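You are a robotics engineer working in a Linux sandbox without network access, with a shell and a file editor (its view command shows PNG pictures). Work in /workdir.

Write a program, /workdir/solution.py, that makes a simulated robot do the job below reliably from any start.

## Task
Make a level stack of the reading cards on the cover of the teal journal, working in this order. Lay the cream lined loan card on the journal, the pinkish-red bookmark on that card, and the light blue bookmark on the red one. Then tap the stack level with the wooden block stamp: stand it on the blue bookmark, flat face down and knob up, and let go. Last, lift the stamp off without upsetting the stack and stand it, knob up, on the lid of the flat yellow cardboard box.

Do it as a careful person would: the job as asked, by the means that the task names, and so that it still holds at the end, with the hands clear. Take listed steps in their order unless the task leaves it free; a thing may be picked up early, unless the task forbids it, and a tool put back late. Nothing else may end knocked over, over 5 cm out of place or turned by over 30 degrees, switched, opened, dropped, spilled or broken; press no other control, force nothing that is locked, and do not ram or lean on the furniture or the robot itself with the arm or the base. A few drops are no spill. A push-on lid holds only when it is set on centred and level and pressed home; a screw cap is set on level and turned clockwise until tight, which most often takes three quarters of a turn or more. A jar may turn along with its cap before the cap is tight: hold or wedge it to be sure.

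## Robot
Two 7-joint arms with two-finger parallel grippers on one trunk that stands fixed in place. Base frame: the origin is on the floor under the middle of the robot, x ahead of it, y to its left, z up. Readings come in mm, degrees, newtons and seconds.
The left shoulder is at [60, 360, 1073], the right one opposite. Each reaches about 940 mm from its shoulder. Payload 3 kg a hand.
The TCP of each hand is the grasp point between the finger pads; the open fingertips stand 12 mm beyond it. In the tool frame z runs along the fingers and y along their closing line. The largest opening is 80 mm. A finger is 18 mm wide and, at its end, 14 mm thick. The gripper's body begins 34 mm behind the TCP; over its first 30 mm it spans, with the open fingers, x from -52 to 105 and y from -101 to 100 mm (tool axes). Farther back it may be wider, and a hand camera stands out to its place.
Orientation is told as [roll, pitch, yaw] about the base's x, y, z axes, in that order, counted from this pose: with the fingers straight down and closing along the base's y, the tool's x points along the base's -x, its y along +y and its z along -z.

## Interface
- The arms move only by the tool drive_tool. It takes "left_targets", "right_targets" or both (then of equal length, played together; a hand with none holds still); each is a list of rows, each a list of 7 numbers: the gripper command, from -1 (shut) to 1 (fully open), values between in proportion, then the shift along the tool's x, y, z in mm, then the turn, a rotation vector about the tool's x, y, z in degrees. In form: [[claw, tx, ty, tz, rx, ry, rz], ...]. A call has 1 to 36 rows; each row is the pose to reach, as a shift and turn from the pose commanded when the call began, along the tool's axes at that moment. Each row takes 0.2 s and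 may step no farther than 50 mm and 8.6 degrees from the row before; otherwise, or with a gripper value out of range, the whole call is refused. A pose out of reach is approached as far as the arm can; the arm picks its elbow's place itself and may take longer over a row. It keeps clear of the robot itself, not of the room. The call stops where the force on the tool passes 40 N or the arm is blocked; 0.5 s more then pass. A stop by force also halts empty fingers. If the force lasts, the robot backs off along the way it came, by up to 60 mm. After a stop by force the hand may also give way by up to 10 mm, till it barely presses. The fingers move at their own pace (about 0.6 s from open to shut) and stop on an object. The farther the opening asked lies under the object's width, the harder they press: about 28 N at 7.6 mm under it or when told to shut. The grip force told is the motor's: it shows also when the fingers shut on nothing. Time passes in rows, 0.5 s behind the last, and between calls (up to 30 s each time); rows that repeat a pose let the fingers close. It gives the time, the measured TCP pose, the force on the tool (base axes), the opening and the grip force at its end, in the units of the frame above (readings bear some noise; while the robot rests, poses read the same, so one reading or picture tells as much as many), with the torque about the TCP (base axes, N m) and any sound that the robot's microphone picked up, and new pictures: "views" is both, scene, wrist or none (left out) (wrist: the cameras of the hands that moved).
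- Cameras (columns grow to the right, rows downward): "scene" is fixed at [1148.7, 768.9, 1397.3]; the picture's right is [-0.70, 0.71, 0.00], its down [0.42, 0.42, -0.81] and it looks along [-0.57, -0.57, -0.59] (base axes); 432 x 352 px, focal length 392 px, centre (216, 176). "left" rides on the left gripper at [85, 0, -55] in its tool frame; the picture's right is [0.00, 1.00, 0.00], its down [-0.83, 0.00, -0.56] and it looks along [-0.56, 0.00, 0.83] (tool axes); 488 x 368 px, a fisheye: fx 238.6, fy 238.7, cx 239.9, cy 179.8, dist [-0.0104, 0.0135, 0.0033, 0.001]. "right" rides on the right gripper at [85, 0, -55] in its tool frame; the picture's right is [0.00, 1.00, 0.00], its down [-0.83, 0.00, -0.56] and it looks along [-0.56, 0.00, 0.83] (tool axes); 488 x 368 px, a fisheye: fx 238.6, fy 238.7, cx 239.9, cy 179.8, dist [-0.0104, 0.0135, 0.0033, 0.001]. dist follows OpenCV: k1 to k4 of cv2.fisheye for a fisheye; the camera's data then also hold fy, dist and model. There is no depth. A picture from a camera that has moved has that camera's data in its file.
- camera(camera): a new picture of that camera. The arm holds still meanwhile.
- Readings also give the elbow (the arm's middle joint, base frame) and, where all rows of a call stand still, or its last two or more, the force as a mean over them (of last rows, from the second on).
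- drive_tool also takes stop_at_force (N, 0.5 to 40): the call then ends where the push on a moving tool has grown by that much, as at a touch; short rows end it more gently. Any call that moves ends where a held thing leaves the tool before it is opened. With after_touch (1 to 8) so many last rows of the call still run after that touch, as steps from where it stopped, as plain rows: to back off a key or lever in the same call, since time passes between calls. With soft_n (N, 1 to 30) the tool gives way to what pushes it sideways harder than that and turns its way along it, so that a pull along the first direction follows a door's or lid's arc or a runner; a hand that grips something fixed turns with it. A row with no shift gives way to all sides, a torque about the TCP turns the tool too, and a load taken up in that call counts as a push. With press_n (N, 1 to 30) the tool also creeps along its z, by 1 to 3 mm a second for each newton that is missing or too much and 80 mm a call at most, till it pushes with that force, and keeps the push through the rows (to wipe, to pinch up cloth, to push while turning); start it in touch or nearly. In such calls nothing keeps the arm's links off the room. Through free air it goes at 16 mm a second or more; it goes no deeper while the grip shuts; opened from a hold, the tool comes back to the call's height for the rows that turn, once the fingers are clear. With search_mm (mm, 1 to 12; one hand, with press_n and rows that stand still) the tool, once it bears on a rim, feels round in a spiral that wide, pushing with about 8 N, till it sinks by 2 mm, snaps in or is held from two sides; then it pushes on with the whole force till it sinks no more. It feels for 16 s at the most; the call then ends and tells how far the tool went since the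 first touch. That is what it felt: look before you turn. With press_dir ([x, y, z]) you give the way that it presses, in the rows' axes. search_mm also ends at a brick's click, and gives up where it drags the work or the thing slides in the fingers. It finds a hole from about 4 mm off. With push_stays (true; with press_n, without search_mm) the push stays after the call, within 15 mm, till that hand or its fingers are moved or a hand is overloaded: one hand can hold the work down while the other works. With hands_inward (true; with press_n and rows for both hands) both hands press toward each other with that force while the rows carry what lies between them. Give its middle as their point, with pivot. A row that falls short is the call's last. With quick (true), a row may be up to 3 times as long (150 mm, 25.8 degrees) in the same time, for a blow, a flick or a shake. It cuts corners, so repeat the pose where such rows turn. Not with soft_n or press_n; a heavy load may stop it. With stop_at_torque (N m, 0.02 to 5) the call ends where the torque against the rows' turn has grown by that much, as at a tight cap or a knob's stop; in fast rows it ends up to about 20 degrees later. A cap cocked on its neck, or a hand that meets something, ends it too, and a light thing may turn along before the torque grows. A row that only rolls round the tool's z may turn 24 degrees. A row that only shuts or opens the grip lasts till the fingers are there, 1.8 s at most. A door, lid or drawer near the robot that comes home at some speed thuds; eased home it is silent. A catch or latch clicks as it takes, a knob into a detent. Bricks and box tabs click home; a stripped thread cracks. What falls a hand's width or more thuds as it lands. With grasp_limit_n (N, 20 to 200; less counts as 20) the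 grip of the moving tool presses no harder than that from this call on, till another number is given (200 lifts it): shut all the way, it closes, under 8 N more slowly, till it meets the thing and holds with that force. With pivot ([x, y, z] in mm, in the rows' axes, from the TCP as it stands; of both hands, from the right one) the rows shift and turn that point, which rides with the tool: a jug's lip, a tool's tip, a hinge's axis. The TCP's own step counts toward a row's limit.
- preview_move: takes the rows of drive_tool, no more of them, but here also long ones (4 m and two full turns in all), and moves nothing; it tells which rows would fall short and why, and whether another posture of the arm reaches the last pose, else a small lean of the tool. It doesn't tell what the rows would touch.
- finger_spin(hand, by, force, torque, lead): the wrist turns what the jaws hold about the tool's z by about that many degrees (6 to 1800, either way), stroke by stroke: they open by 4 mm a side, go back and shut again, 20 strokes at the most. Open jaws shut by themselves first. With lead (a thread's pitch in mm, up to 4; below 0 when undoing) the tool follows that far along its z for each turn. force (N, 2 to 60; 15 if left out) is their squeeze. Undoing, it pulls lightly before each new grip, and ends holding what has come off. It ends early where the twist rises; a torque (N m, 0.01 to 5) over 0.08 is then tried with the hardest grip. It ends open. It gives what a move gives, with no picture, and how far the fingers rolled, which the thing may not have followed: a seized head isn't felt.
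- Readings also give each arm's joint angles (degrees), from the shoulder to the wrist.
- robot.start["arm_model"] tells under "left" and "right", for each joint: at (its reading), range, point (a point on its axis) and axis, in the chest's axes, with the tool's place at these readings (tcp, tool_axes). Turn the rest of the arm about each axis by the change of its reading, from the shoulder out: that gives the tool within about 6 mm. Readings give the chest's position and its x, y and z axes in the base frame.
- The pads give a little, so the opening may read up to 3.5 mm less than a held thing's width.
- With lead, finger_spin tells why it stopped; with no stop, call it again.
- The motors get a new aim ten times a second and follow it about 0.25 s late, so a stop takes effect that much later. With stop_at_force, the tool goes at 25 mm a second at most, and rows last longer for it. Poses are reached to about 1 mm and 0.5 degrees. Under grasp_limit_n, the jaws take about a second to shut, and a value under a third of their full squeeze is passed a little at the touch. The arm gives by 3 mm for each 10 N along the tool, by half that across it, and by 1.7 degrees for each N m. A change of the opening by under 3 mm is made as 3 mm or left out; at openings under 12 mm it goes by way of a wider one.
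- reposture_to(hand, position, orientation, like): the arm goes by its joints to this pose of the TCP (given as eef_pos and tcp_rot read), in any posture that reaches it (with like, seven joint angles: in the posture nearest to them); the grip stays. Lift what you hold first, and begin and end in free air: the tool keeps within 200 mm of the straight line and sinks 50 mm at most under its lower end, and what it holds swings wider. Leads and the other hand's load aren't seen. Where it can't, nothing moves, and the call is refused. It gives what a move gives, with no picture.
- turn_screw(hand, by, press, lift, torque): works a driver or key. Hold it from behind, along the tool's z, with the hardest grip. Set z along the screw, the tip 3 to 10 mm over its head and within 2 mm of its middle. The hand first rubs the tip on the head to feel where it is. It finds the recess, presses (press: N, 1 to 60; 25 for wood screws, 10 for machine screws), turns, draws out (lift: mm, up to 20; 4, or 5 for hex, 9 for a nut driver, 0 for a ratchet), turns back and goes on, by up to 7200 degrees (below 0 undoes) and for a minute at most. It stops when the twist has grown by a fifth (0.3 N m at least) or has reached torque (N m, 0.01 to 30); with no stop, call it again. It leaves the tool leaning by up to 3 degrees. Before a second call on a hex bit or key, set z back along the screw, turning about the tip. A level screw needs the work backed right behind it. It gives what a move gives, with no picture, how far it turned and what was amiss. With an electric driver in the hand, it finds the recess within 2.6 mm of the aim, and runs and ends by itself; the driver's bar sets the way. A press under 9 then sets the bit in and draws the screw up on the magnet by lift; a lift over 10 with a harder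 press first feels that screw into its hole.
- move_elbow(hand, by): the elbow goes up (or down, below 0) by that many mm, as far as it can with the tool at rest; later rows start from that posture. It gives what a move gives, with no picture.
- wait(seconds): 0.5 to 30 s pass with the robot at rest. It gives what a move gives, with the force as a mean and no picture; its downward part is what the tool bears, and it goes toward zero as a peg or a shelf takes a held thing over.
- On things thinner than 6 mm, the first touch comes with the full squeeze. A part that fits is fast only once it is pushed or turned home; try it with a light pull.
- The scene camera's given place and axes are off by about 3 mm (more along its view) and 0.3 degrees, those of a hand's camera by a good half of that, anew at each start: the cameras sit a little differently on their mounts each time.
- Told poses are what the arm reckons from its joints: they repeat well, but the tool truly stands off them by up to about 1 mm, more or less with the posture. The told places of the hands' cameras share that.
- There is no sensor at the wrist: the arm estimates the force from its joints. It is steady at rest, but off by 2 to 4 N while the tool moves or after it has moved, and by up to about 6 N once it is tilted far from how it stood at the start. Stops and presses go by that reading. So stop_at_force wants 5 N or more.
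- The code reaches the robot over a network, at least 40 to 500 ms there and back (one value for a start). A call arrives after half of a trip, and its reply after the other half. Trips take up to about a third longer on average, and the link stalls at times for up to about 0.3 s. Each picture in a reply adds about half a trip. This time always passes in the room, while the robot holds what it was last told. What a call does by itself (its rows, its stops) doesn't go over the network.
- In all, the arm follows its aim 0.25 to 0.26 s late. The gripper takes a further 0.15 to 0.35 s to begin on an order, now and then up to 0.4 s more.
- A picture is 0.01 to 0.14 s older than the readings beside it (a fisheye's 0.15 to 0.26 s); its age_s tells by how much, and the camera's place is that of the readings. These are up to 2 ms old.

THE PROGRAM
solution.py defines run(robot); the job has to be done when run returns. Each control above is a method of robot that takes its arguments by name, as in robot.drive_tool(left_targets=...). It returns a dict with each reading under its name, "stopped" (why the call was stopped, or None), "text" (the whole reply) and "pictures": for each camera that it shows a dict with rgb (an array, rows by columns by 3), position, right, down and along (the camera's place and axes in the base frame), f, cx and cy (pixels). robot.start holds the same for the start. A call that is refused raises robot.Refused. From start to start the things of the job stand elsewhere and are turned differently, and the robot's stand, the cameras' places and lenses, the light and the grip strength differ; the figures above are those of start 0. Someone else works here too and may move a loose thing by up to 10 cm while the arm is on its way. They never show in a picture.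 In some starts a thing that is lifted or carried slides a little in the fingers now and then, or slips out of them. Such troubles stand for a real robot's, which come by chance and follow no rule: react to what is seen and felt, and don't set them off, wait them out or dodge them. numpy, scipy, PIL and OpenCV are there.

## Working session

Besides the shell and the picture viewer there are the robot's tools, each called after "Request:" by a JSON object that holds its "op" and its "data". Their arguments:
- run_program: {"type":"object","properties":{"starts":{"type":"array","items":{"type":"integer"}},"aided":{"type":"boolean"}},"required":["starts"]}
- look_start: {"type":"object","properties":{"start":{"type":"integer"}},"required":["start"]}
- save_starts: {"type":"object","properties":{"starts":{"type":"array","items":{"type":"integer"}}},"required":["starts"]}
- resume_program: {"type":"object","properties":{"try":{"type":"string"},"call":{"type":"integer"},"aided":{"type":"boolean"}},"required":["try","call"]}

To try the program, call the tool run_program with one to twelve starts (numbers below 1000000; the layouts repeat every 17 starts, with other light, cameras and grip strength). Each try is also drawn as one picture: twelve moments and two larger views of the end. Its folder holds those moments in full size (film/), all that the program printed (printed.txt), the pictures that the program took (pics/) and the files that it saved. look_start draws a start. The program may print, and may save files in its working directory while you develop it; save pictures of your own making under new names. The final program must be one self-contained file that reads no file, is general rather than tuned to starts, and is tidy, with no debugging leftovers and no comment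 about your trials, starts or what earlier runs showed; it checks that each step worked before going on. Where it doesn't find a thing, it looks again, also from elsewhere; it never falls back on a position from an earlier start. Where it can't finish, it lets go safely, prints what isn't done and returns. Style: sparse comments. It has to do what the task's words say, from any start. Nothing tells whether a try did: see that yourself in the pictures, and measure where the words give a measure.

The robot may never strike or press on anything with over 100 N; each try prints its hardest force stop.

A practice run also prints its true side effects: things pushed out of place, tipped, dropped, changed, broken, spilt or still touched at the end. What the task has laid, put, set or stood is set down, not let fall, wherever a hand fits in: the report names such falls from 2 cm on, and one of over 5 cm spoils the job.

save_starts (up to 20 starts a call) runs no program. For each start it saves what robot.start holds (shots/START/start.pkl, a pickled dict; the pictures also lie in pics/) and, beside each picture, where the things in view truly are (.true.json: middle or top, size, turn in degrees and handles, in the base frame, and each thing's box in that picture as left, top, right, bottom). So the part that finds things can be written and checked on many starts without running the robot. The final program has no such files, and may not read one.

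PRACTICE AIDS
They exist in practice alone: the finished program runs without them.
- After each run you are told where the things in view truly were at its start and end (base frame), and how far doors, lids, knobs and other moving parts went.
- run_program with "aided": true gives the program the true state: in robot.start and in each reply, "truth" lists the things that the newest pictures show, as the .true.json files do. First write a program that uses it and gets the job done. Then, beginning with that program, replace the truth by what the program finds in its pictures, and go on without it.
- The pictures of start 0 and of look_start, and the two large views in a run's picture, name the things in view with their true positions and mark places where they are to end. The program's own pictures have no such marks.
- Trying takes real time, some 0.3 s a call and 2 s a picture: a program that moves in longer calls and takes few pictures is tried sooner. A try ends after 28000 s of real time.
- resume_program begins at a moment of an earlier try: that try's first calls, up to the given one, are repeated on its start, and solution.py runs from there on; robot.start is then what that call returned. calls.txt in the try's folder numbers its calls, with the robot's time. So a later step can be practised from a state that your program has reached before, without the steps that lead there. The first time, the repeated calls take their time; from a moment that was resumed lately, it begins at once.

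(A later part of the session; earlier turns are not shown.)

View /workdir/dev/o.png

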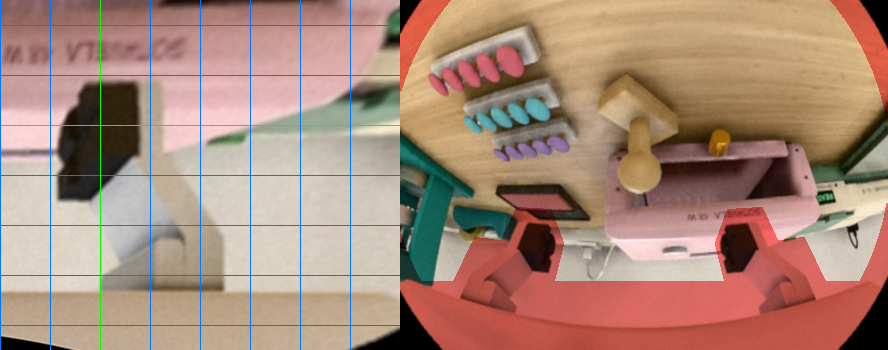

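```bash
cd /workdir && ls -la . src dev runs && cat src/a_base.py && cat src/b_vision.py
```

```text
.:
total 36
drwxr-xr-x  8 agent agent 4096 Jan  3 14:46 .
drwxr-xr-x 22 root  root  4096 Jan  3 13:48 ..
drwxr-xr-x  2 agent agent 4096 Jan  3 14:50 dev
drwxr-xr-x  2 agent agent 4096 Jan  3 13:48 pics
drwxr-xr-x 15 agent agent 4096 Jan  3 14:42 runs
drwxr-xr-x 19 agent agent 4096 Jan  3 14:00 shots
-rw-r--r--  1 agent agent 3541 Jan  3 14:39 solution.py
drwxr-xr-x  2 agent agent 4096 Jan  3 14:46 src
drwxr-xr-x  3 agent agent 4096 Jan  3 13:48 start0

dev:
total 13188
drwxr-xr-x 2 agent agent    4096 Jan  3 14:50 .
drwxr-xr-x 8 agent agent    4096 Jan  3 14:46 ..
-rw-r--r-- 1 agent agent    1705 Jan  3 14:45 c1.py
-rw-r--r-- 1 agent agent    2852 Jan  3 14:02 core0.py
-rw-r--r-- 1 agent agent    1267 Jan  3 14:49 data.py
-rw-r--r-- 1 agent agent     689 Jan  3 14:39 e1.py
-rw-r--r-- 1 agent agent    1879 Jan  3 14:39 k1.py
-rw-r--r-- 1 agent agent    2036 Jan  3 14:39 kin.py
-rw-r--r-- 1 agent agent 2278275 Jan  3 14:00 m0.png
-rw-r--r-- 1 agent agent 2309904 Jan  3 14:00 m12.png
-rw-r--r-- 1 agent agent 1513111 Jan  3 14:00 m15.png
-rw-r--r-- 1 agent agent 2325946 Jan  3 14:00 m3.png
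-rw-r--r-- 1 agent agent 2334084 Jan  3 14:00 m6.png
-rw-r--r-- 1 agent agent 2287276 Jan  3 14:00 m9.png
-rw-r--r-- 1 agent agent     384 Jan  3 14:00 mont.py
-rw-r--r-- 1 agent agent  369842 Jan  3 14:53 o.png
-rw-r--r-- 1 agent agent     409 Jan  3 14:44 o.py
-rw-r--r-- 1 agent agent     419 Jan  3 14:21 sheet.py
-rw-r--r-- 1 agent agent    1125 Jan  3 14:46 t1.py
-rw-r--r-- 1 agent agent    1185 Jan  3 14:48 t2.py
-rw-r--r-- 1 agent agent     765 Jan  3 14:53 t3.py
-rw-r--r-- 1 agent agent     899 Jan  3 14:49 t4.py
-rw-r--r-- 1 agent agent    1023 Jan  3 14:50 t5.py
-rw-r--r-- 1 agent agent     523 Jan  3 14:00 tab.py

runs:
total 60
drwxr-xr-x 15 agent agent 4096 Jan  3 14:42 .
drwxr-xr-x  8 agent agent 4096 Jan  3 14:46 ..
drwxr-xr-x  4 agent agent 4096 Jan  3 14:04 002_start0
drwxr-xr-x  4 agent agent 4096 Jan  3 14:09 003_start0
drwxr-xr-x  4 agent agent 4096 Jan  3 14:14 004_start0
drwxr-xr-x  4 agent agent 4096 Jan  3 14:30 005_start0
drwxr-xr-x  4 agent agent 4096 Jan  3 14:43 006_start17
drwxr-xr-x  4 agent agent 4096 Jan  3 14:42 006_start18
drwxr-xr-x  4 agent agent 4096 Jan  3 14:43 006_start19
drwxr-xr-x  4 agent agent 4096 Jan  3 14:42 006_start20
drwxr-xr-x  4 agent agent 4096 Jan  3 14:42 006_start21
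drwxr-xr-x  4 agent agent 4096 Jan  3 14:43 006_start22
drwxr-xr-x  4 agent agent 4096 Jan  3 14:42 006_start23
drwxr-xr-x  4 agent agent 4096 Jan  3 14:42 006_start24
drwxr-xr-x  4 agent agent 4096 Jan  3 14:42 006_start25

src:
total 28
drwxr-xr-x 2 agent agent  4096 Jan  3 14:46 .
drwxr-xr-x 8 agent agent  4096 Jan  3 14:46 ..
-rw-r--r-- 1 agent agent  3040 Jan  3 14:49 a_base.py
-rw-r--r-- 1 agent agent 16362 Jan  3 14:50 b_vision.py
"""Stack the loan card and two bookmarks on the journal, tap them with the stamp, stand the stamp on the box."""
from dataclasses import dataclass, replace
from itertools import product

import cv2
import numpy as np
from scipy import ndimage
from scipy.spatial.transform import Rotation

# Lengths are in mm and angles in degrees. Sizes: length, width, height.
SIZE = {'journal': (150, 112, 17.5), 'card': (127, 76, 0.8), 'red': (140, 36, 3), 'blue': (140, 36, 3),
        'box': (100, 75, 22), 'stamp': (56, 28, 73)}
BLOCK_HEIGHT, KNOB_HEIGHT, KNOB_RADIUS = 21, 60, 13
TIP, FINGER = 12, 14
UP = np.array([0., 0., 1.])
TOOL_DOWN = np.diag([-1., 1., -1.])


class Setback(Exception):
    """A step did not work out; it may be tried again after a fresh look."""


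def unit(angle):
    a = np.radians(angle)
    return np.stack([np.cos(a), np.sin(a), np.zeros_like(a)], -1)


def bearing(v):
    return np.degrees(np.arctan2(v[..., 1], v[..., 0]))


def wrap(angle, period=180):
    return (angle + period / 2) % period - period / 2


def norm(v):
    return np.linalg.norm(v, axis=-1)


def ramp(x, zero, one):
    return np.clip((x - zero) / (one - zero), 0, 1)


def corners(*spans):
    return np.array(list(product(*spans)), float)


@dataclass
class Thing:
    """A thing lying level: `at` is the middle of its underside, `yaw` the way of its long side."""
    name: str
    at: np.ndarray
    yaw: float

    @property
    def size(self):
        return np.array(SIZE[self.name], float)

    @property
    def axes(self):
        return np.array([unit(self.yaw), unit(self.yaw + 90), UP])

    @property
    def top(self):
        return self.at + self.size[2] * UP

    def world(self, local):
        return self.at + np.asarray(local) @ self.axes

    def local(self, points):
        return (points - self.at) @ self.axes.T

    def rim(self, step=10, grow=0):
        """Points round the underside's edge and their outward normals, in the thing's own axes."""
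        half = self.size[:2] / 2 + grow
        points, normals = [], []
        for axis, sign in product((0, 1), (-1, 1)):
            count = max(3, int(2 * half[1 - axis] / step))
            side = np.zeros((count, 3))
            side[:, axis] = sign * half[axis]
            side[:, 1 - axis] = np.linspace(-1, 1, count) * (half[1 - axis] - 3)
            points.append(side)
            normals.append(np.tile(sign * np.eye(3)[axis], (count, 1)))
        return np.vstack(points), np.vstack(normals)

    def distance(self, points):
        local = self.local(points)
        half = self.size / 2
        if self.name == 'stamp':
            half[2] = BLOCK_HEIGHT / 2
        out = np.abs(local - half[2] * UP) - half
        gap = norm(np.maximum(out, 0)) + np.minimum(out.max(-1), 0)
        if self.name == 'stamp':
            gap = np.minimum(gap, norm(local - np.clip(local[..., 2:], 0, KNOB_HEIGHT) * UP) - KNOB_RADIUS)
        return gap

    def offset_from(self, other):
        return norm((self.at - other.at)[:2]), abs(wrap(self.yaw - other.yaw))


# ---------------------------------------------------------------- seeing

def likeness(name, tint):
    """How much a colour is that of the named thing. Colours are log ratios against the desk's wood."""
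    light, rg, gb = np.moveaxis(tint, -1, 0)
    if name == 'desk':
        return ramp(abs(rg), .09, .05) * ramp(gb, -.15, -.10) * ramp(gb, .19, .13) * ramp(light, -.9, -.7)
    if name == 'stamp':
        return ramp(rg, -.08, -.04) * ramp(rg, .2, .13) * ramp(gb, -.16, -.09) * ramp(gb, .6, .45)
    if name == 'card':
        return (ramp(rg + gb, -.14, -.23) * ramp(rg + gb, -.58, -.46) * ramp(rg, -.04, -.08)
                * ramp(gb, -.04, -.10) * ramp(light, -.25, -.05))
    if name == 'red':
        return ramp(rg - gb, .15, .35) * ramp(rg, 0, .08) * ramp(gb, -.05, -.15)
    if name == 'blue':
        return ramp(rg + gb, -.42, -.56) * ramp(rg - gb, -.2, -.08) * ramp(rg, -.1, -.18) * ramp(light, -.75, -.5)
    if name == 'box':
        return ramp(gb - rg, .07, .17) * ramp(rg, -.01, -.04) * ramp(rg, -.3, -.2) * ramp(light, -.7, -.5)
    return ramp(rg, -.22, -.36) * ramp(gb - rg, .03, .15) * ramp(light, .1, -.1)


class View:
    """One picture, with the hand that carries the camera and its load masked out."""

    def __init__(self, picture, level, tool=None, load=None):
        self.picture = picture
        self.eye = np.asarray(picture['position'], float)
        self.axes = np.array([picture['right'], picture['down'], picture['along']], float)
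        log = np.log(cv2.GaussianBlur(np.asarray(picture['rgb'], np.float32), (0, 0), 0.6) + 8)
        self.tint = np.dstack([log.mean(2), log[..., 0] - log[..., 1], log[..., 1] - log[..., 2],
                               self.free_pixels(log.shape[:2], tool, load)]).astype(np.float32)
        x, y = np.meshgrid(np.arange(540, 860, 6), np.arange(-700, 700, 6))
        tint, seen = self.sample(np.dstack([x, y, np.full(x.shape, level)]))
        wood = seen & (abs(tint[..., 1] - .15) < .11) & (abs(tint[..., 2] - .25) < .19)
        self.tint[..., :3] -= np.median(tint[wood], 0) if wood.sum() > 40 else (5.1, .15, .25)

    def free_pixels(self, shape, tool, load):
        free = np.ones(shape, np.uint8)
        if tool is None:
            return free
        rows, cols = np.indices(shape)
        free[np.hypot(cols - self.picture['cx'], rows - self.picture['cy']) > 1.05 * self.picture['f']] = 0
        free[rows > self.picture['cy'] + 0.5 * self.picture['f']] = 0
        at, frame, gap = tool
        parts = [at + corners((-12, 12), side * (gap / 2 + np.array(y)), z) @ frame.T
                 for side in (-1, 1) for y, z in (((-1, 16), (-16, 14)), ((0, 30), (-40, -6)))]
        for part in parts + ([] if load is None else [load]):
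            cv2.fillConvexPoly(free, cv2.convexHull(self.pixels(part).clip(-2000, 2000).astype(np.int32)), 0)
        return cv2.erode(free, np.ones((3, 3), np.uint8))

    def pixels(self, points):
        camera = self.picture
        local = (points - self.eye) @ self.axes.T
        if camera.get('model') == 'fisheye':
            radius = np.maximum(norm(local[..., :2]), 1e-6)
            angle = np.arctan2(radius, local[..., 2])
            scale = angle * np.polyval([*camera['dist'][::-1], 1], angle ** 2) / radius
        else:
            scale = 1 / np.maximum(local[..., 2], 1e-3)
        focal = camera['f'], camera.get('fy', camera['f'])
        return local[..., :2] * scale[..., None] * focal + (camera['cx'] - .5, camera['cy'] - .5)

    def sample(self, points):
        """The colours seen at these points, and whether they are in view at all."""
        flat = self.pixels(points).reshape(-1, 2).clip(-9, 9999).astype(np.float32)
        padded = np.pad(flat, ((0, -len(flat) % 1024), (0, 0))).reshape(-1, 1024, 2)
        values = cv2.remap(self.tint, padded, None, cv2.INTER_LINEAR).reshape(-1, 4)[:len(flat)]
        values = values.reshape(*points.shape[:-1], 4)
        return values[..., :3], values[..., 3] > .99

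    def weight(self, points):
        return (300 / np.maximum(norm(points - self.eye), 150)) ** 2


def ground(x0, x1, y0, y1, z, step):
    x, y = np.meshgrid(np.arange(x0, x1, step), np.arange(y0, y1, step), indexing='ij')
    return np.dstack([x, y, np.full(x.shape, z)]).astype(float)


def blend(views, points, measure):
    """A measure of colour averaged over the views, nearer ones counting more, and where any view sees."""
    total = weights = 0
    for view in views:
        tint, seen = view.sample(points)
        weight = seen * view.weight(points)
        total, weights = total + weight * measure(tint), weights + weight
    return total / np.maximum(weights, 1e-6), weights > 0


def desk_level(views):
    """The height at which the views agree best on the pattern of the desk's top."""
    def agreement(z):
        points = ground(560, 820, -600, 600, z, 4)
        total = squares = 0
        for view in views:
            tint, seen = view.sample(points)
            fine = (cv2.GaussianBlur(tint, (0, 0), .7) - cv2.GaussianBlur(tint, (0, 0), 2)) * (1, 3, 3)
            fine = np.tanh(fine / .05) * ndimage.binary_erosion(seen, iterations=4)[..., None]
            total, squares = total + fine, squares + fine ** 2
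        return (total ** 2).sum() / squares.sum()
    rough = max(np.arange(680., 841, 8), key=agreement)
    return max(rough + np.arange(-6, 7), key=agreement)


def find_edge(views, level, near=None):
    """The desk's front edge as a point on it and the heading that leads in from it, or None."""
    origin, heading = near or (np.array([560., 0, level]), 0.)
    reach, turn, span, step = (24, 4, 170, 1.) if near else (200, 16, 600, 3.)
    inward, along = np.arange(-reach, reach + 1, step), np.arange(-span, span + 1, 5 * step)
    best, width = (0.3, None), 5
    for angle in heading + np.arange(-turn, turn + .1, .5):
        points = origin + inward[:, None, None] * unit(angle) + along[None, :, None] * unit(angle + 90)
        wood, seen = blend(views, points, lambda tint: likeness('desk', tint))
        mean = ndimage.uniform_filter1d(wood, width, 0)
        seen = ndimage.minimum_filter1d(seen, width, 0)
        both = seen[width:] & seen[:-width]
        rise = ((mean[width:] - mean[:-width]) * both).sum(1) / np.maximum(both.sum(1), len(along) / 4)
        i = rise.argmax()
        if rise[i] > best[0]:
            best = rise[i], (origin + (inward[i] + step * width / 2) * unit(angle), angle)
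    return best[1]


def outline_likeness(name, tint):
    if name != 'journal':
        return likeness(name, tint)
    return np.maximum(likeness(name, tint), .6 * (1 - likeness('stamp', tint)))


def fit_outline(views, thing, reaches=(10, 7, 6)):
    """Move the thing onto its outline in the views. Also gives the share of the outline that agrees."""
    rim, outward = thing.rim(6)
    share, step, width = 0, .5, 5
    for reach in reaches:
        offsets = np.arange(-reach - step * width, reach + step * width + .1, step)
        rows, shifts, weights, visible, slack = [], [], [], [], []
        points, normals = thing.world(rim), outward @ thing.axes
        for view in views:
            far_side = ((view.eye - points) * normals).sum(1) < 0
            edge = points + np.where(far_side | (thing.size[2] < 5), thing.size[2], 0)[:, None] * UP
            tint, seen = view.sample(edge[:, None] + normals[:, None] * offsets[:, None])
            mean = ndimage.uniform_filter1d(outline_likeness(thing.name, tint), width, 1)
            drop = (mean[:, :-width] - mean[:, width:])[:, width // 2:-(width // 2)]
            peak = drop.max(1)
            crest = np.maximum(drop - .8 * peak[:, None], 0) + 1e-9
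            places = (offsets[:-width] + step * width / 2)[width // 2:-(width // 2)]
            shifts.append((crest * places).sum(1) / crest.sum(1))
            slack.append(1 + norm(edge - view.eye) / 100)
            visible.append(seen.all(1) * view.weight(edge))
            weights.append(visible[-1] * (peak > .25))
            rows.append(np.column_stack([normals[:, :2], np.cross(points - thing.at, normals)[:, 2] / 50]))
        rows, shifts, weights = np.vstack(rows), np.concatenate(shifts), np.concatenate(weights)
        change = np.zeros(3)
        for scale in (reach, reach / 2, 1.5, 1.5):
            robust = rows.T * weights / (1 + ((shifts - rows @ change) / scale) ** 2) ** 2
            change = np.linalg.solve(robust @ rows + .02 * np.eye(3), robust @ shifts)
        thing = Thing(thing.name, thing.at + (*change[:2], 0), thing.yaw + np.degrees(change[2] / 50))
        agreeing = weights * (abs(shifts - rows @ change) < np.concatenate(slack))
        covered = (np.sum(visible, 0) > 0).mean()
        share = agreeing.sum() / max(np.sum(visible), 1e-6) * ramp(covered, .15, .4)
    return thing, share


def find_flat(views, name, window, level):
    """The flat thing that lies at this level somewhere in the window (x0, x1, y0, y1), or None."""
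    length, width, height = SIZE[name]
    step, ring = 3, 9
    points = ground(*window, level + height, step)

    def measure(tint):
        cover = [.6 * likeness(other, tint) for other in ('card', 'red', 'blue') if name == 'journal']
        return np.max([likeness(name, tint)] + cover, 0)
    like, seen = blend(views, points, measure)
    half = int(np.hypot(length, width) / 2 / step) + 5
    cells = np.mgrid[-half:half + 1, -half:half + 1].transpose(1, 2, 0) * step

    def mean_under(mask):
        kernel = (mask / mask.sum()).astype(np.float32)
        total, part = (cv2.filter2D(a.astype(np.float32), -1, kernel, borderType=cv2.BORDER_CONSTANT)
                       for a in (like, seen))
        return total / (.75 * part + .25)
    best, thing = .42, None
    for yaw in range(0, 180, 6):
        out = np.maximum(abs(cells @ unit(yaw)[:2]) - length / 2, abs(cells @ unit(yaw + 90)[:2]) - width / 2)
        score = mean_under(out < -1) - mean_under((out > 2) & (out < 2 + ring))
        i = np.unravel_index(score.argmax(), score.shape)
        if score[i] > best:
            best, thing = score[i], Thing(name, points[i] - height * UP, yaw)
    if thing is None:
        return None
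    thing, share = fit_outline(views, thing)
    DEBUG[name] = best, share
    return thing if share > .55 else None


def edge_strength(view, points, normals):
    """How clearly the colour changes across model edges, and whether they are in view."""
    apart = (.6 + norm(points - view.eye) / 190)[..., None] * normals
    (inner, seen), (outer, also) = view.sample(points - apart), view.sample(points + apart)
    return np.tanh(norm((inner - outer) * (1, 2, 2)) / .22), seen & also


def knob_fit(view, places):
    """Evidence in one view for the stamp's ball and neck standing at each place, and its weight."""
    ball = places + KNOB_HEIGHT * UP
    ray = (ball - view.eye) / norm(ball - view.eye)[:, None]
    across = unit(bearing(ray) + 90)
    upward = np.cross(ray, across)
    angles = np.radians(np.linspace(-140, 140, 13))[:, None]
    outward = np.sin(angles) * across[:, None] + np.cos(angles) * upward[:, None]
    ring, seen = edge_strength(view, ball[:, None] + KNOB_RADIUS * outward, outward)
    inner = edge_strength(view, ball[:, None] + .4 * KNOB_RADIUS * outward[:, ::3], outward[:, ::3])[0]
    body = np.concatenate([ball[:, None] + .65 * KNOB_RADIUS * outward[:, ::2],
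                           places[:, None] + np.array([[12], [25], [40]]) * UP], 1)
    wood = likeness('stamp', view.sample(body)[0]).mean(1)
    weakest = np.sort(ring, 1)[:, :8].mean(1)
    fit = (ring.mean(1) + weakest - .6 * inner.mean(1)) / 2 - 1.2 * (1 - wood)
    return fit, (seen.mean(1) > .8) * view.weight(ball)


def block_fit(view, places, yaws):
    """The same for the edges of the stamp's block."""
    rim, outward = Thing('stamp', np.zeros(3), 0).rim(7)
    axes = np.stack([unit(yaws), unit(yaws + 90), np.tile(UP, (len(yaws), 1))], 1)
    feet, normals = places[:, None] + rim @ axes, outward @ axes
    facing = ((view.eye - feet) * normals).sum(2) > .25 * norm(view.eye - feet)
    points = np.concatenate([feet + BLOCK_HEIGHT * UP, feet + UP], 1)
    rays = (points - view.eye) / norm(points - view.eye)[..., None]
    across = np.cross(rays, np.tile(np.cross(UP, normals), (1, 2, 1)))
    strength, seen = edge_strength(view, points, across / norm(across)[..., None])
    used = seen & np.concatenate([np.ones_like(facing), facing], 1)
    for height, radius in ((KNOB_HEIGHT, KNOB_RADIUS + 1), (42, 8), (31, 8)):
        used &= norm(np.cross((places + height * UP - view.eye)[:, None], rays)) > radius
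    wood = likeness('stamp', view.sample(places[:, None] + (.6 * rim[::2]) @ axes + BLOCK_HEIGHT * UP)[0]).mean(1)
    fit = (strength * used).sum(1) / np.maximum(used.sum(1), 1) - 1.2 * (1 - wood)
    return fit, (seen.mean(1) > .6) * view.weight(places)


def over_views(views, fit, *poses):
    results = [fit(view, *poses) for view in views]
    return sum(value * weight for value, weight in results) / (sum(weight for _, weight in results) + .1)


def find_stamp(views, window, level):
    """The stamp standing knob up at this level somewhere in the window, or None."""
    grid = ground(*window, level, 3)
    wood = blend(views, grid + KNOB_HEIGHT * UP, lambda tint: likeness('stamp', tint))[0]
    shade = blend(views, grid + 12 * UP, lambda tint: tint[..., 0].clip(-.6, .1))[0]
    hopeful = (wood > .6) & (ndimage.uniform_filter(shade, 7) < -.03)
    if not hopeful.any():
        return None
    knob = np.full(hopeful.shape, -1.)
    knob[hopeful] = over_views(views, knob_fit, grid[hopeful])
    peaks = np.argwhere((knob == ndimage.maximum_filter(knob, 7)) & (knob > 0))
    found = []
    for peak in sorted(map(tuple, peaks), key=lambda i: -knob[i])[:6]:
        at, yaw = grid[peak], 0.
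        for shifts, turns in (((-2, 0, 2), np.arange(0, 180, 10)), ((-1, 0, 1), (-6, -3, 0, 3, 6)),
                              ((-.6, 0, .6), (-2, 0, 2))):
            tries = corners(shifts, shifts, (0,), turns)
            places, yaws = at + tries[:, :3], yaw + tries[:, 3]
            score = (over_views(views, knob_fit, places) + over_views(views, block_fit, places, yaws)) / 2
            at, yaw = places[score.argmax()], yaws[score.argmax()]
        found.append((score.max(), Thing('stamp', at, yaw)))
    DEBUG['stamp'] = sorted([(round(f[0], 2), f[1].at[:2].round().tolist()) for f in found])[::-1][:3]
    score, stamp = max(found, key=lambda pair: pair[0], default=(0, None))
    return stamp if score > .3 else None


class Clutter:
    """How high the other things on the desk may be: space through which bare desk is seen is empty."""
    WINDOW, STEP, KNOWN, TALL = (420, 1140, -900, 900), 6, 150, 360

    def __init__(self, views, level, edge, things):
        self.level = level
        base = ground(*self.WINDOW, level, self.STEP)
        inside = (base - edge[0]) @ unit(edge[1])
        rises = np.arange(0, self.KNOWN, self.STEP)
        height = np.full(inside.shape, self.TALL)
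        height[inside < 10] = 0
        for rise in rises:
            open_cells = height == self.TALL
            points = base[open_cells] + rise * UP
            votes = np.zeros(len(points))
            for view in views:
                tint, seen = view.sample(points)
                hits = view.eye + (points - view.eye) * (view.eye[2] - level) / (view.eye[2] - level - rise)
                bare = likeness('desk', tint) * ramp(tint[:, 0], -.42, -.28)
                for thing in things:
                    if thing.size[2] < 5:
                        bare[thing.distance(hits) < 8] = 1
                votes += seen * bare * ((hits - edge[0]) @ unit(edge[1]) > 0)
            height[open_cells] = np.where(votes > 1.3, rise, self.TALL)
        for thing in things:
            height[thing.distance(base + UP) < 13] = 0
        self.height = ndimage.grey_opening(height, size=(2, 2))
        solid = self.height[..., None] > np.arange(0, self.TALL + 60, self.STEP)
        self.field = ((ndimage.distance_transform_edt(~solid) - ndimage.distance_transform_edt(solid) - .5)
                      * self.STEP).astype(np.float32)

    def distance(self, points):
        cells = (points - (self.WINDOW[0], self.WINDOW[2], self.level)) / self.STEP
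        return ndimage.map_coordinates(self.field, np.moveaxis(cells, -1, 0), order=1, mode='nearest')

DEBUG = {}
```

```bash
cd /workdir && cat dev/kin.py dev/core0.py dev/data.py dev/e1.py
```

```text
import numpy as np
from scipy.spatial.transform import Rotation as Rot
class Kin:
    def __init__(self, start, side):
        m = start['arm_model'][side]
        base, axes = np.array(start['chest position']), np.array(start['chest axes'])
        self.at, (self.low, self.high) = np.array(m['at']), np.array(m['range']).T
        self.points = base + np.array(m['point']) @ axes
        self.axes = np.array(m['axis']) @ axes
        self.axes /= np.linalg.norm(self.axes, axis=1, keepdims=True)
        self.tcp = base + np.array(m['tcp']) @ axes
        self.frame = Rot.from_matrix((np.array(m['tool_axes']) @ axes).T).as_matrix()
        self.K = np.array([np.cross(np.eye(3), a) for a in self.axes])
    def forward(self, q):
        a = np.radians(q - self.at)[..., None, None]
        turns = np.eye(3) + np.sin(a) * self.K + (1 - np.cos(a)) * (self.K @ self.K)
        R, t = np.tile(np.eye(3), (len(q), 1, 1)), np.zeros((len(q), 3))
        points, axes = [], []
        for i in range(7):
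            points.append(R @ self.points[i] + t)
            axes.append(R @ self.axes[i])
            R = R @ turns[:, i]
            t = points[-1] - R @ self.points[i]
        return R @ self.tcp + t, R @ self.frame, np.stack(points, 1), np.stack(axes, 1)
    def solve(self, p, R, seed, rounds=25, damp=0.02):
        q = np.array(np.broadcast_to(seed, (len(p), 7)), float)
        for i in range(rounds + 1):
            tcp, frame, points, axes = self.forward(q)
            err = np.hstack([(p - tcp) / 300, Rot.from_matrix(R @ frame.transpose(0, 2, 1)).as_rotvec()])
            miss = np.linalg.norm(err, axis=1) * 300
            if i == rounds or miss.max() < 0.3:
                return q, miss, points
            J = np.concatenate([np.cross(axes, tcp[:, None] - points) / 300, axes], 2)
            dq = np.degrees(J @ np.linalg.solve(J.transpose(0, 2, 1) @ J + damp ** 2 * np.eye(6), err[..., None]))[..., 0]
            q = np.clip(q + dq / np.maximum(1, np.abs(dq).max(1, keepdims=True) / 20), self.low, self.high)
import numpy as np, cv2
from scipy.spatial.transform import Rotation as Rot

R0 = np.diag([-1., 1., -1.])
UP = np.array([0., 0., 1.])

def project(pic, pts):
    d = np.asarray(pts, float) - pic['position']
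    x, y, z = d @ pic['right'], d @ pic['down'], d @ pic['along']
    if pic.get('model') == 'fisheye':
        r = np.maximum(np.hypot(x, y), 1e-9)
        t = np.arctan2(r, z)
        k = pic['dist']; t2 = t * t
        s = t * (1 + t2 * (k[0] + t2 * (k[1] + t2 * (k[2] + t2 * k[3])))) / r
        return np.stack([pic['cx'] + pic['f'] * x * s, pic['cy'] + pic['fy'] * y * s], -1)
    z = np.maximum(z, 1e-6)
    return np.stack([pic['cx'] + pic['f'] * x / z, pic['cy'] + pic['f'] * y / z], -1)

def ortho(pic, x0, x1, y0, y1, z, mm=1.0):
    X, Y = np.meshgrid(np.arange(x0, x1, mm), np.arange(y0, y1, mm), indexing='ij')
    uv = project(pic, np.stack([X, Y, np.full_like(X, z)], -1)).astype(np.float32)
    return cv2.remap(np.asarray(pic['rgb']), uv[..., 0], uv[..., 1], cv2.INTER_CUBIC)

def pose_R(rpy):
    return Rot.from_euler('xyz', rpy, degrees=True).as_matrix() @ R0

def rpy_of(R):
    return Rot.from_matrix(R @ R0).as_euler('xyz', degrees=True)

def down(yaw):
    return pose_R([0, 0, yaw])

def leaned(R, heading, lean):
    h = np.radians(heading)
    return Rot.from_rotvec(np.radians(lean) * np.array([np.sin(h), -np.cos(h), 0])).as_matrix() @ R

class Hand:
    def __init__(s, robot, side):
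        s.robot, s.side, s.claw = robot, side, 1.0
        s.take(robot.start)
    def take(s, r):
        s.r = r
        s.p = np.array(r[s.side + '_eef_pos'], float)
        s.R = pose_R(r[s.side + '_tcp_rot'])
        s.f = np.array(r[s.side + '_ft_force'], float)
        s.gap = r[s.side + '_finger_gap']
        s.q = r[s.side + '_joint angles']
        return r
    def go(s, p=None, R=None, gap=None, step=30., turn=7., hold=0, **kw):
        p = s.p if p is None else np.asarray(p, float)
        R = s.R if R is None else R
        if gap is not None: s.claw = gap / 40 - 1
        ang = np.degrees(np.linalg.norm(Rot.from_matrix(s.R.T @ R).as_rotvec()))
        n = int(max(1, np.ceil(np.linalg.norm(p - s.p) / step), np.ceil(ang / turn)))
        while True:
            d = s.R.T @ (p - s.p); w = np.degrees(Rot.from_matrix(s.R.T @ R).as_rotvec())
            m = min(n, 36 - hold)
            rows = [[s.claw, *map(float, d * k / n), *map(float, w * k / n)] for k in range(1, m + 1)]
            rows += [rows[-1]] * hold
            r = s.take(s.robot.drive_tool(**{s.side + '_targets': rows}, **kw))
            n -= m
            if n <= 0 or r['stopped']: return r
    def say(s, tag=''):
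        print(tag, s.p, np.round(rpy_of(s.R), 1), 'F', s.f, 'gap', s.gap, s.r[s.side + '_finger_force'], 'q', s.q, s.r['stopped'])

def truth(r, name):
    t = r.get('truth')
    return [x for x in t if x['name'] == name]
import pickle,glob,re,json,numpy as np
def truth_of(n):
    d={}
    for c in ['scene','left','right']:
        for t in json.load(open(f'/workdir/shots/{n%17}/pics/000_{c}.true.json'))['things']:
            d[(t['name'],tuple(t['centre']))]=t
    g=lambda nm:[t for k,t in d.items() if k[0]==nm]
    out={}
    for k,nm,off in (('card','loan card',0),('journal','hand-bound journal',90),('stamp','rubber stamp',0),('box','book plate box',0)):
        t=g(nm)[0]; out[k]=(np.array(t['centre'][:2]),t['yaw']+off)
    b=sorted(g('wooden bookmark'),key=lambda t:t['centre'][1])
    out['blue']=(np.array(b[0]['centre'][:2]),b[0]['yaw']); out['red']=(np.array(b[1]['centre'][:2]),b[1]['yaw'])
    return out
def surveys():
    for f in sorted(glob.glob('/workdir/runs/*/survey.pkl')):
        n=int(re.search(r'start(\d+)',f).group(1))
        yield n,pickle.load(open(f,'rb')),truth_of(n)
def loadpic(path):
    from PIL import Image
    p={k:(np.array(v) if isinstance(v,list) else v) for k,v in json.load(open(path[:-4]+'.json')).items()}
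    p['rgb']=np.array(Image.open(path).convert('RGB')); return p
def tool_of(p,gap=80):
    y=p['right']; x=-0.8272*p['down']-0.5619*p['along']; z=np.cross(x,y); R=np.array([x,y,z]).T
    return p['position']-R@[85,0,-55],R,gap
import pickle
def run(robot):
    L = Hand(robot, 'left'); Q = Hand(robot, 'right')
    out = [robot.start]
    for p in ([520, 200, 1090], [640, 540, 1050], [690, 340, 1050], [690, 140, 1050]):
        d = [h.R.T @ (np.array(p) * [1, s, 1] - h.p) for h, s in ((L, 1), (Q, -1))]
        n = int(max(np.linalg.norm(x) for x in d) / 40) + 1
        rows = [[[1, *map(float, x * min(k, n) / n), 0, 0, 0] for k in range(1, n + 2)] for x in d]
        r = robot.drive_tool(left_targets=rows[0], right_targets=rows[1], views='wrist')
        L.take(r); Q.take(r); out.append(dict(r))
        if r['stopped']: print(r['stopped'])
    pickle.dump([dict(o) for o in out], open('survey.pkl', 'wb'))
```

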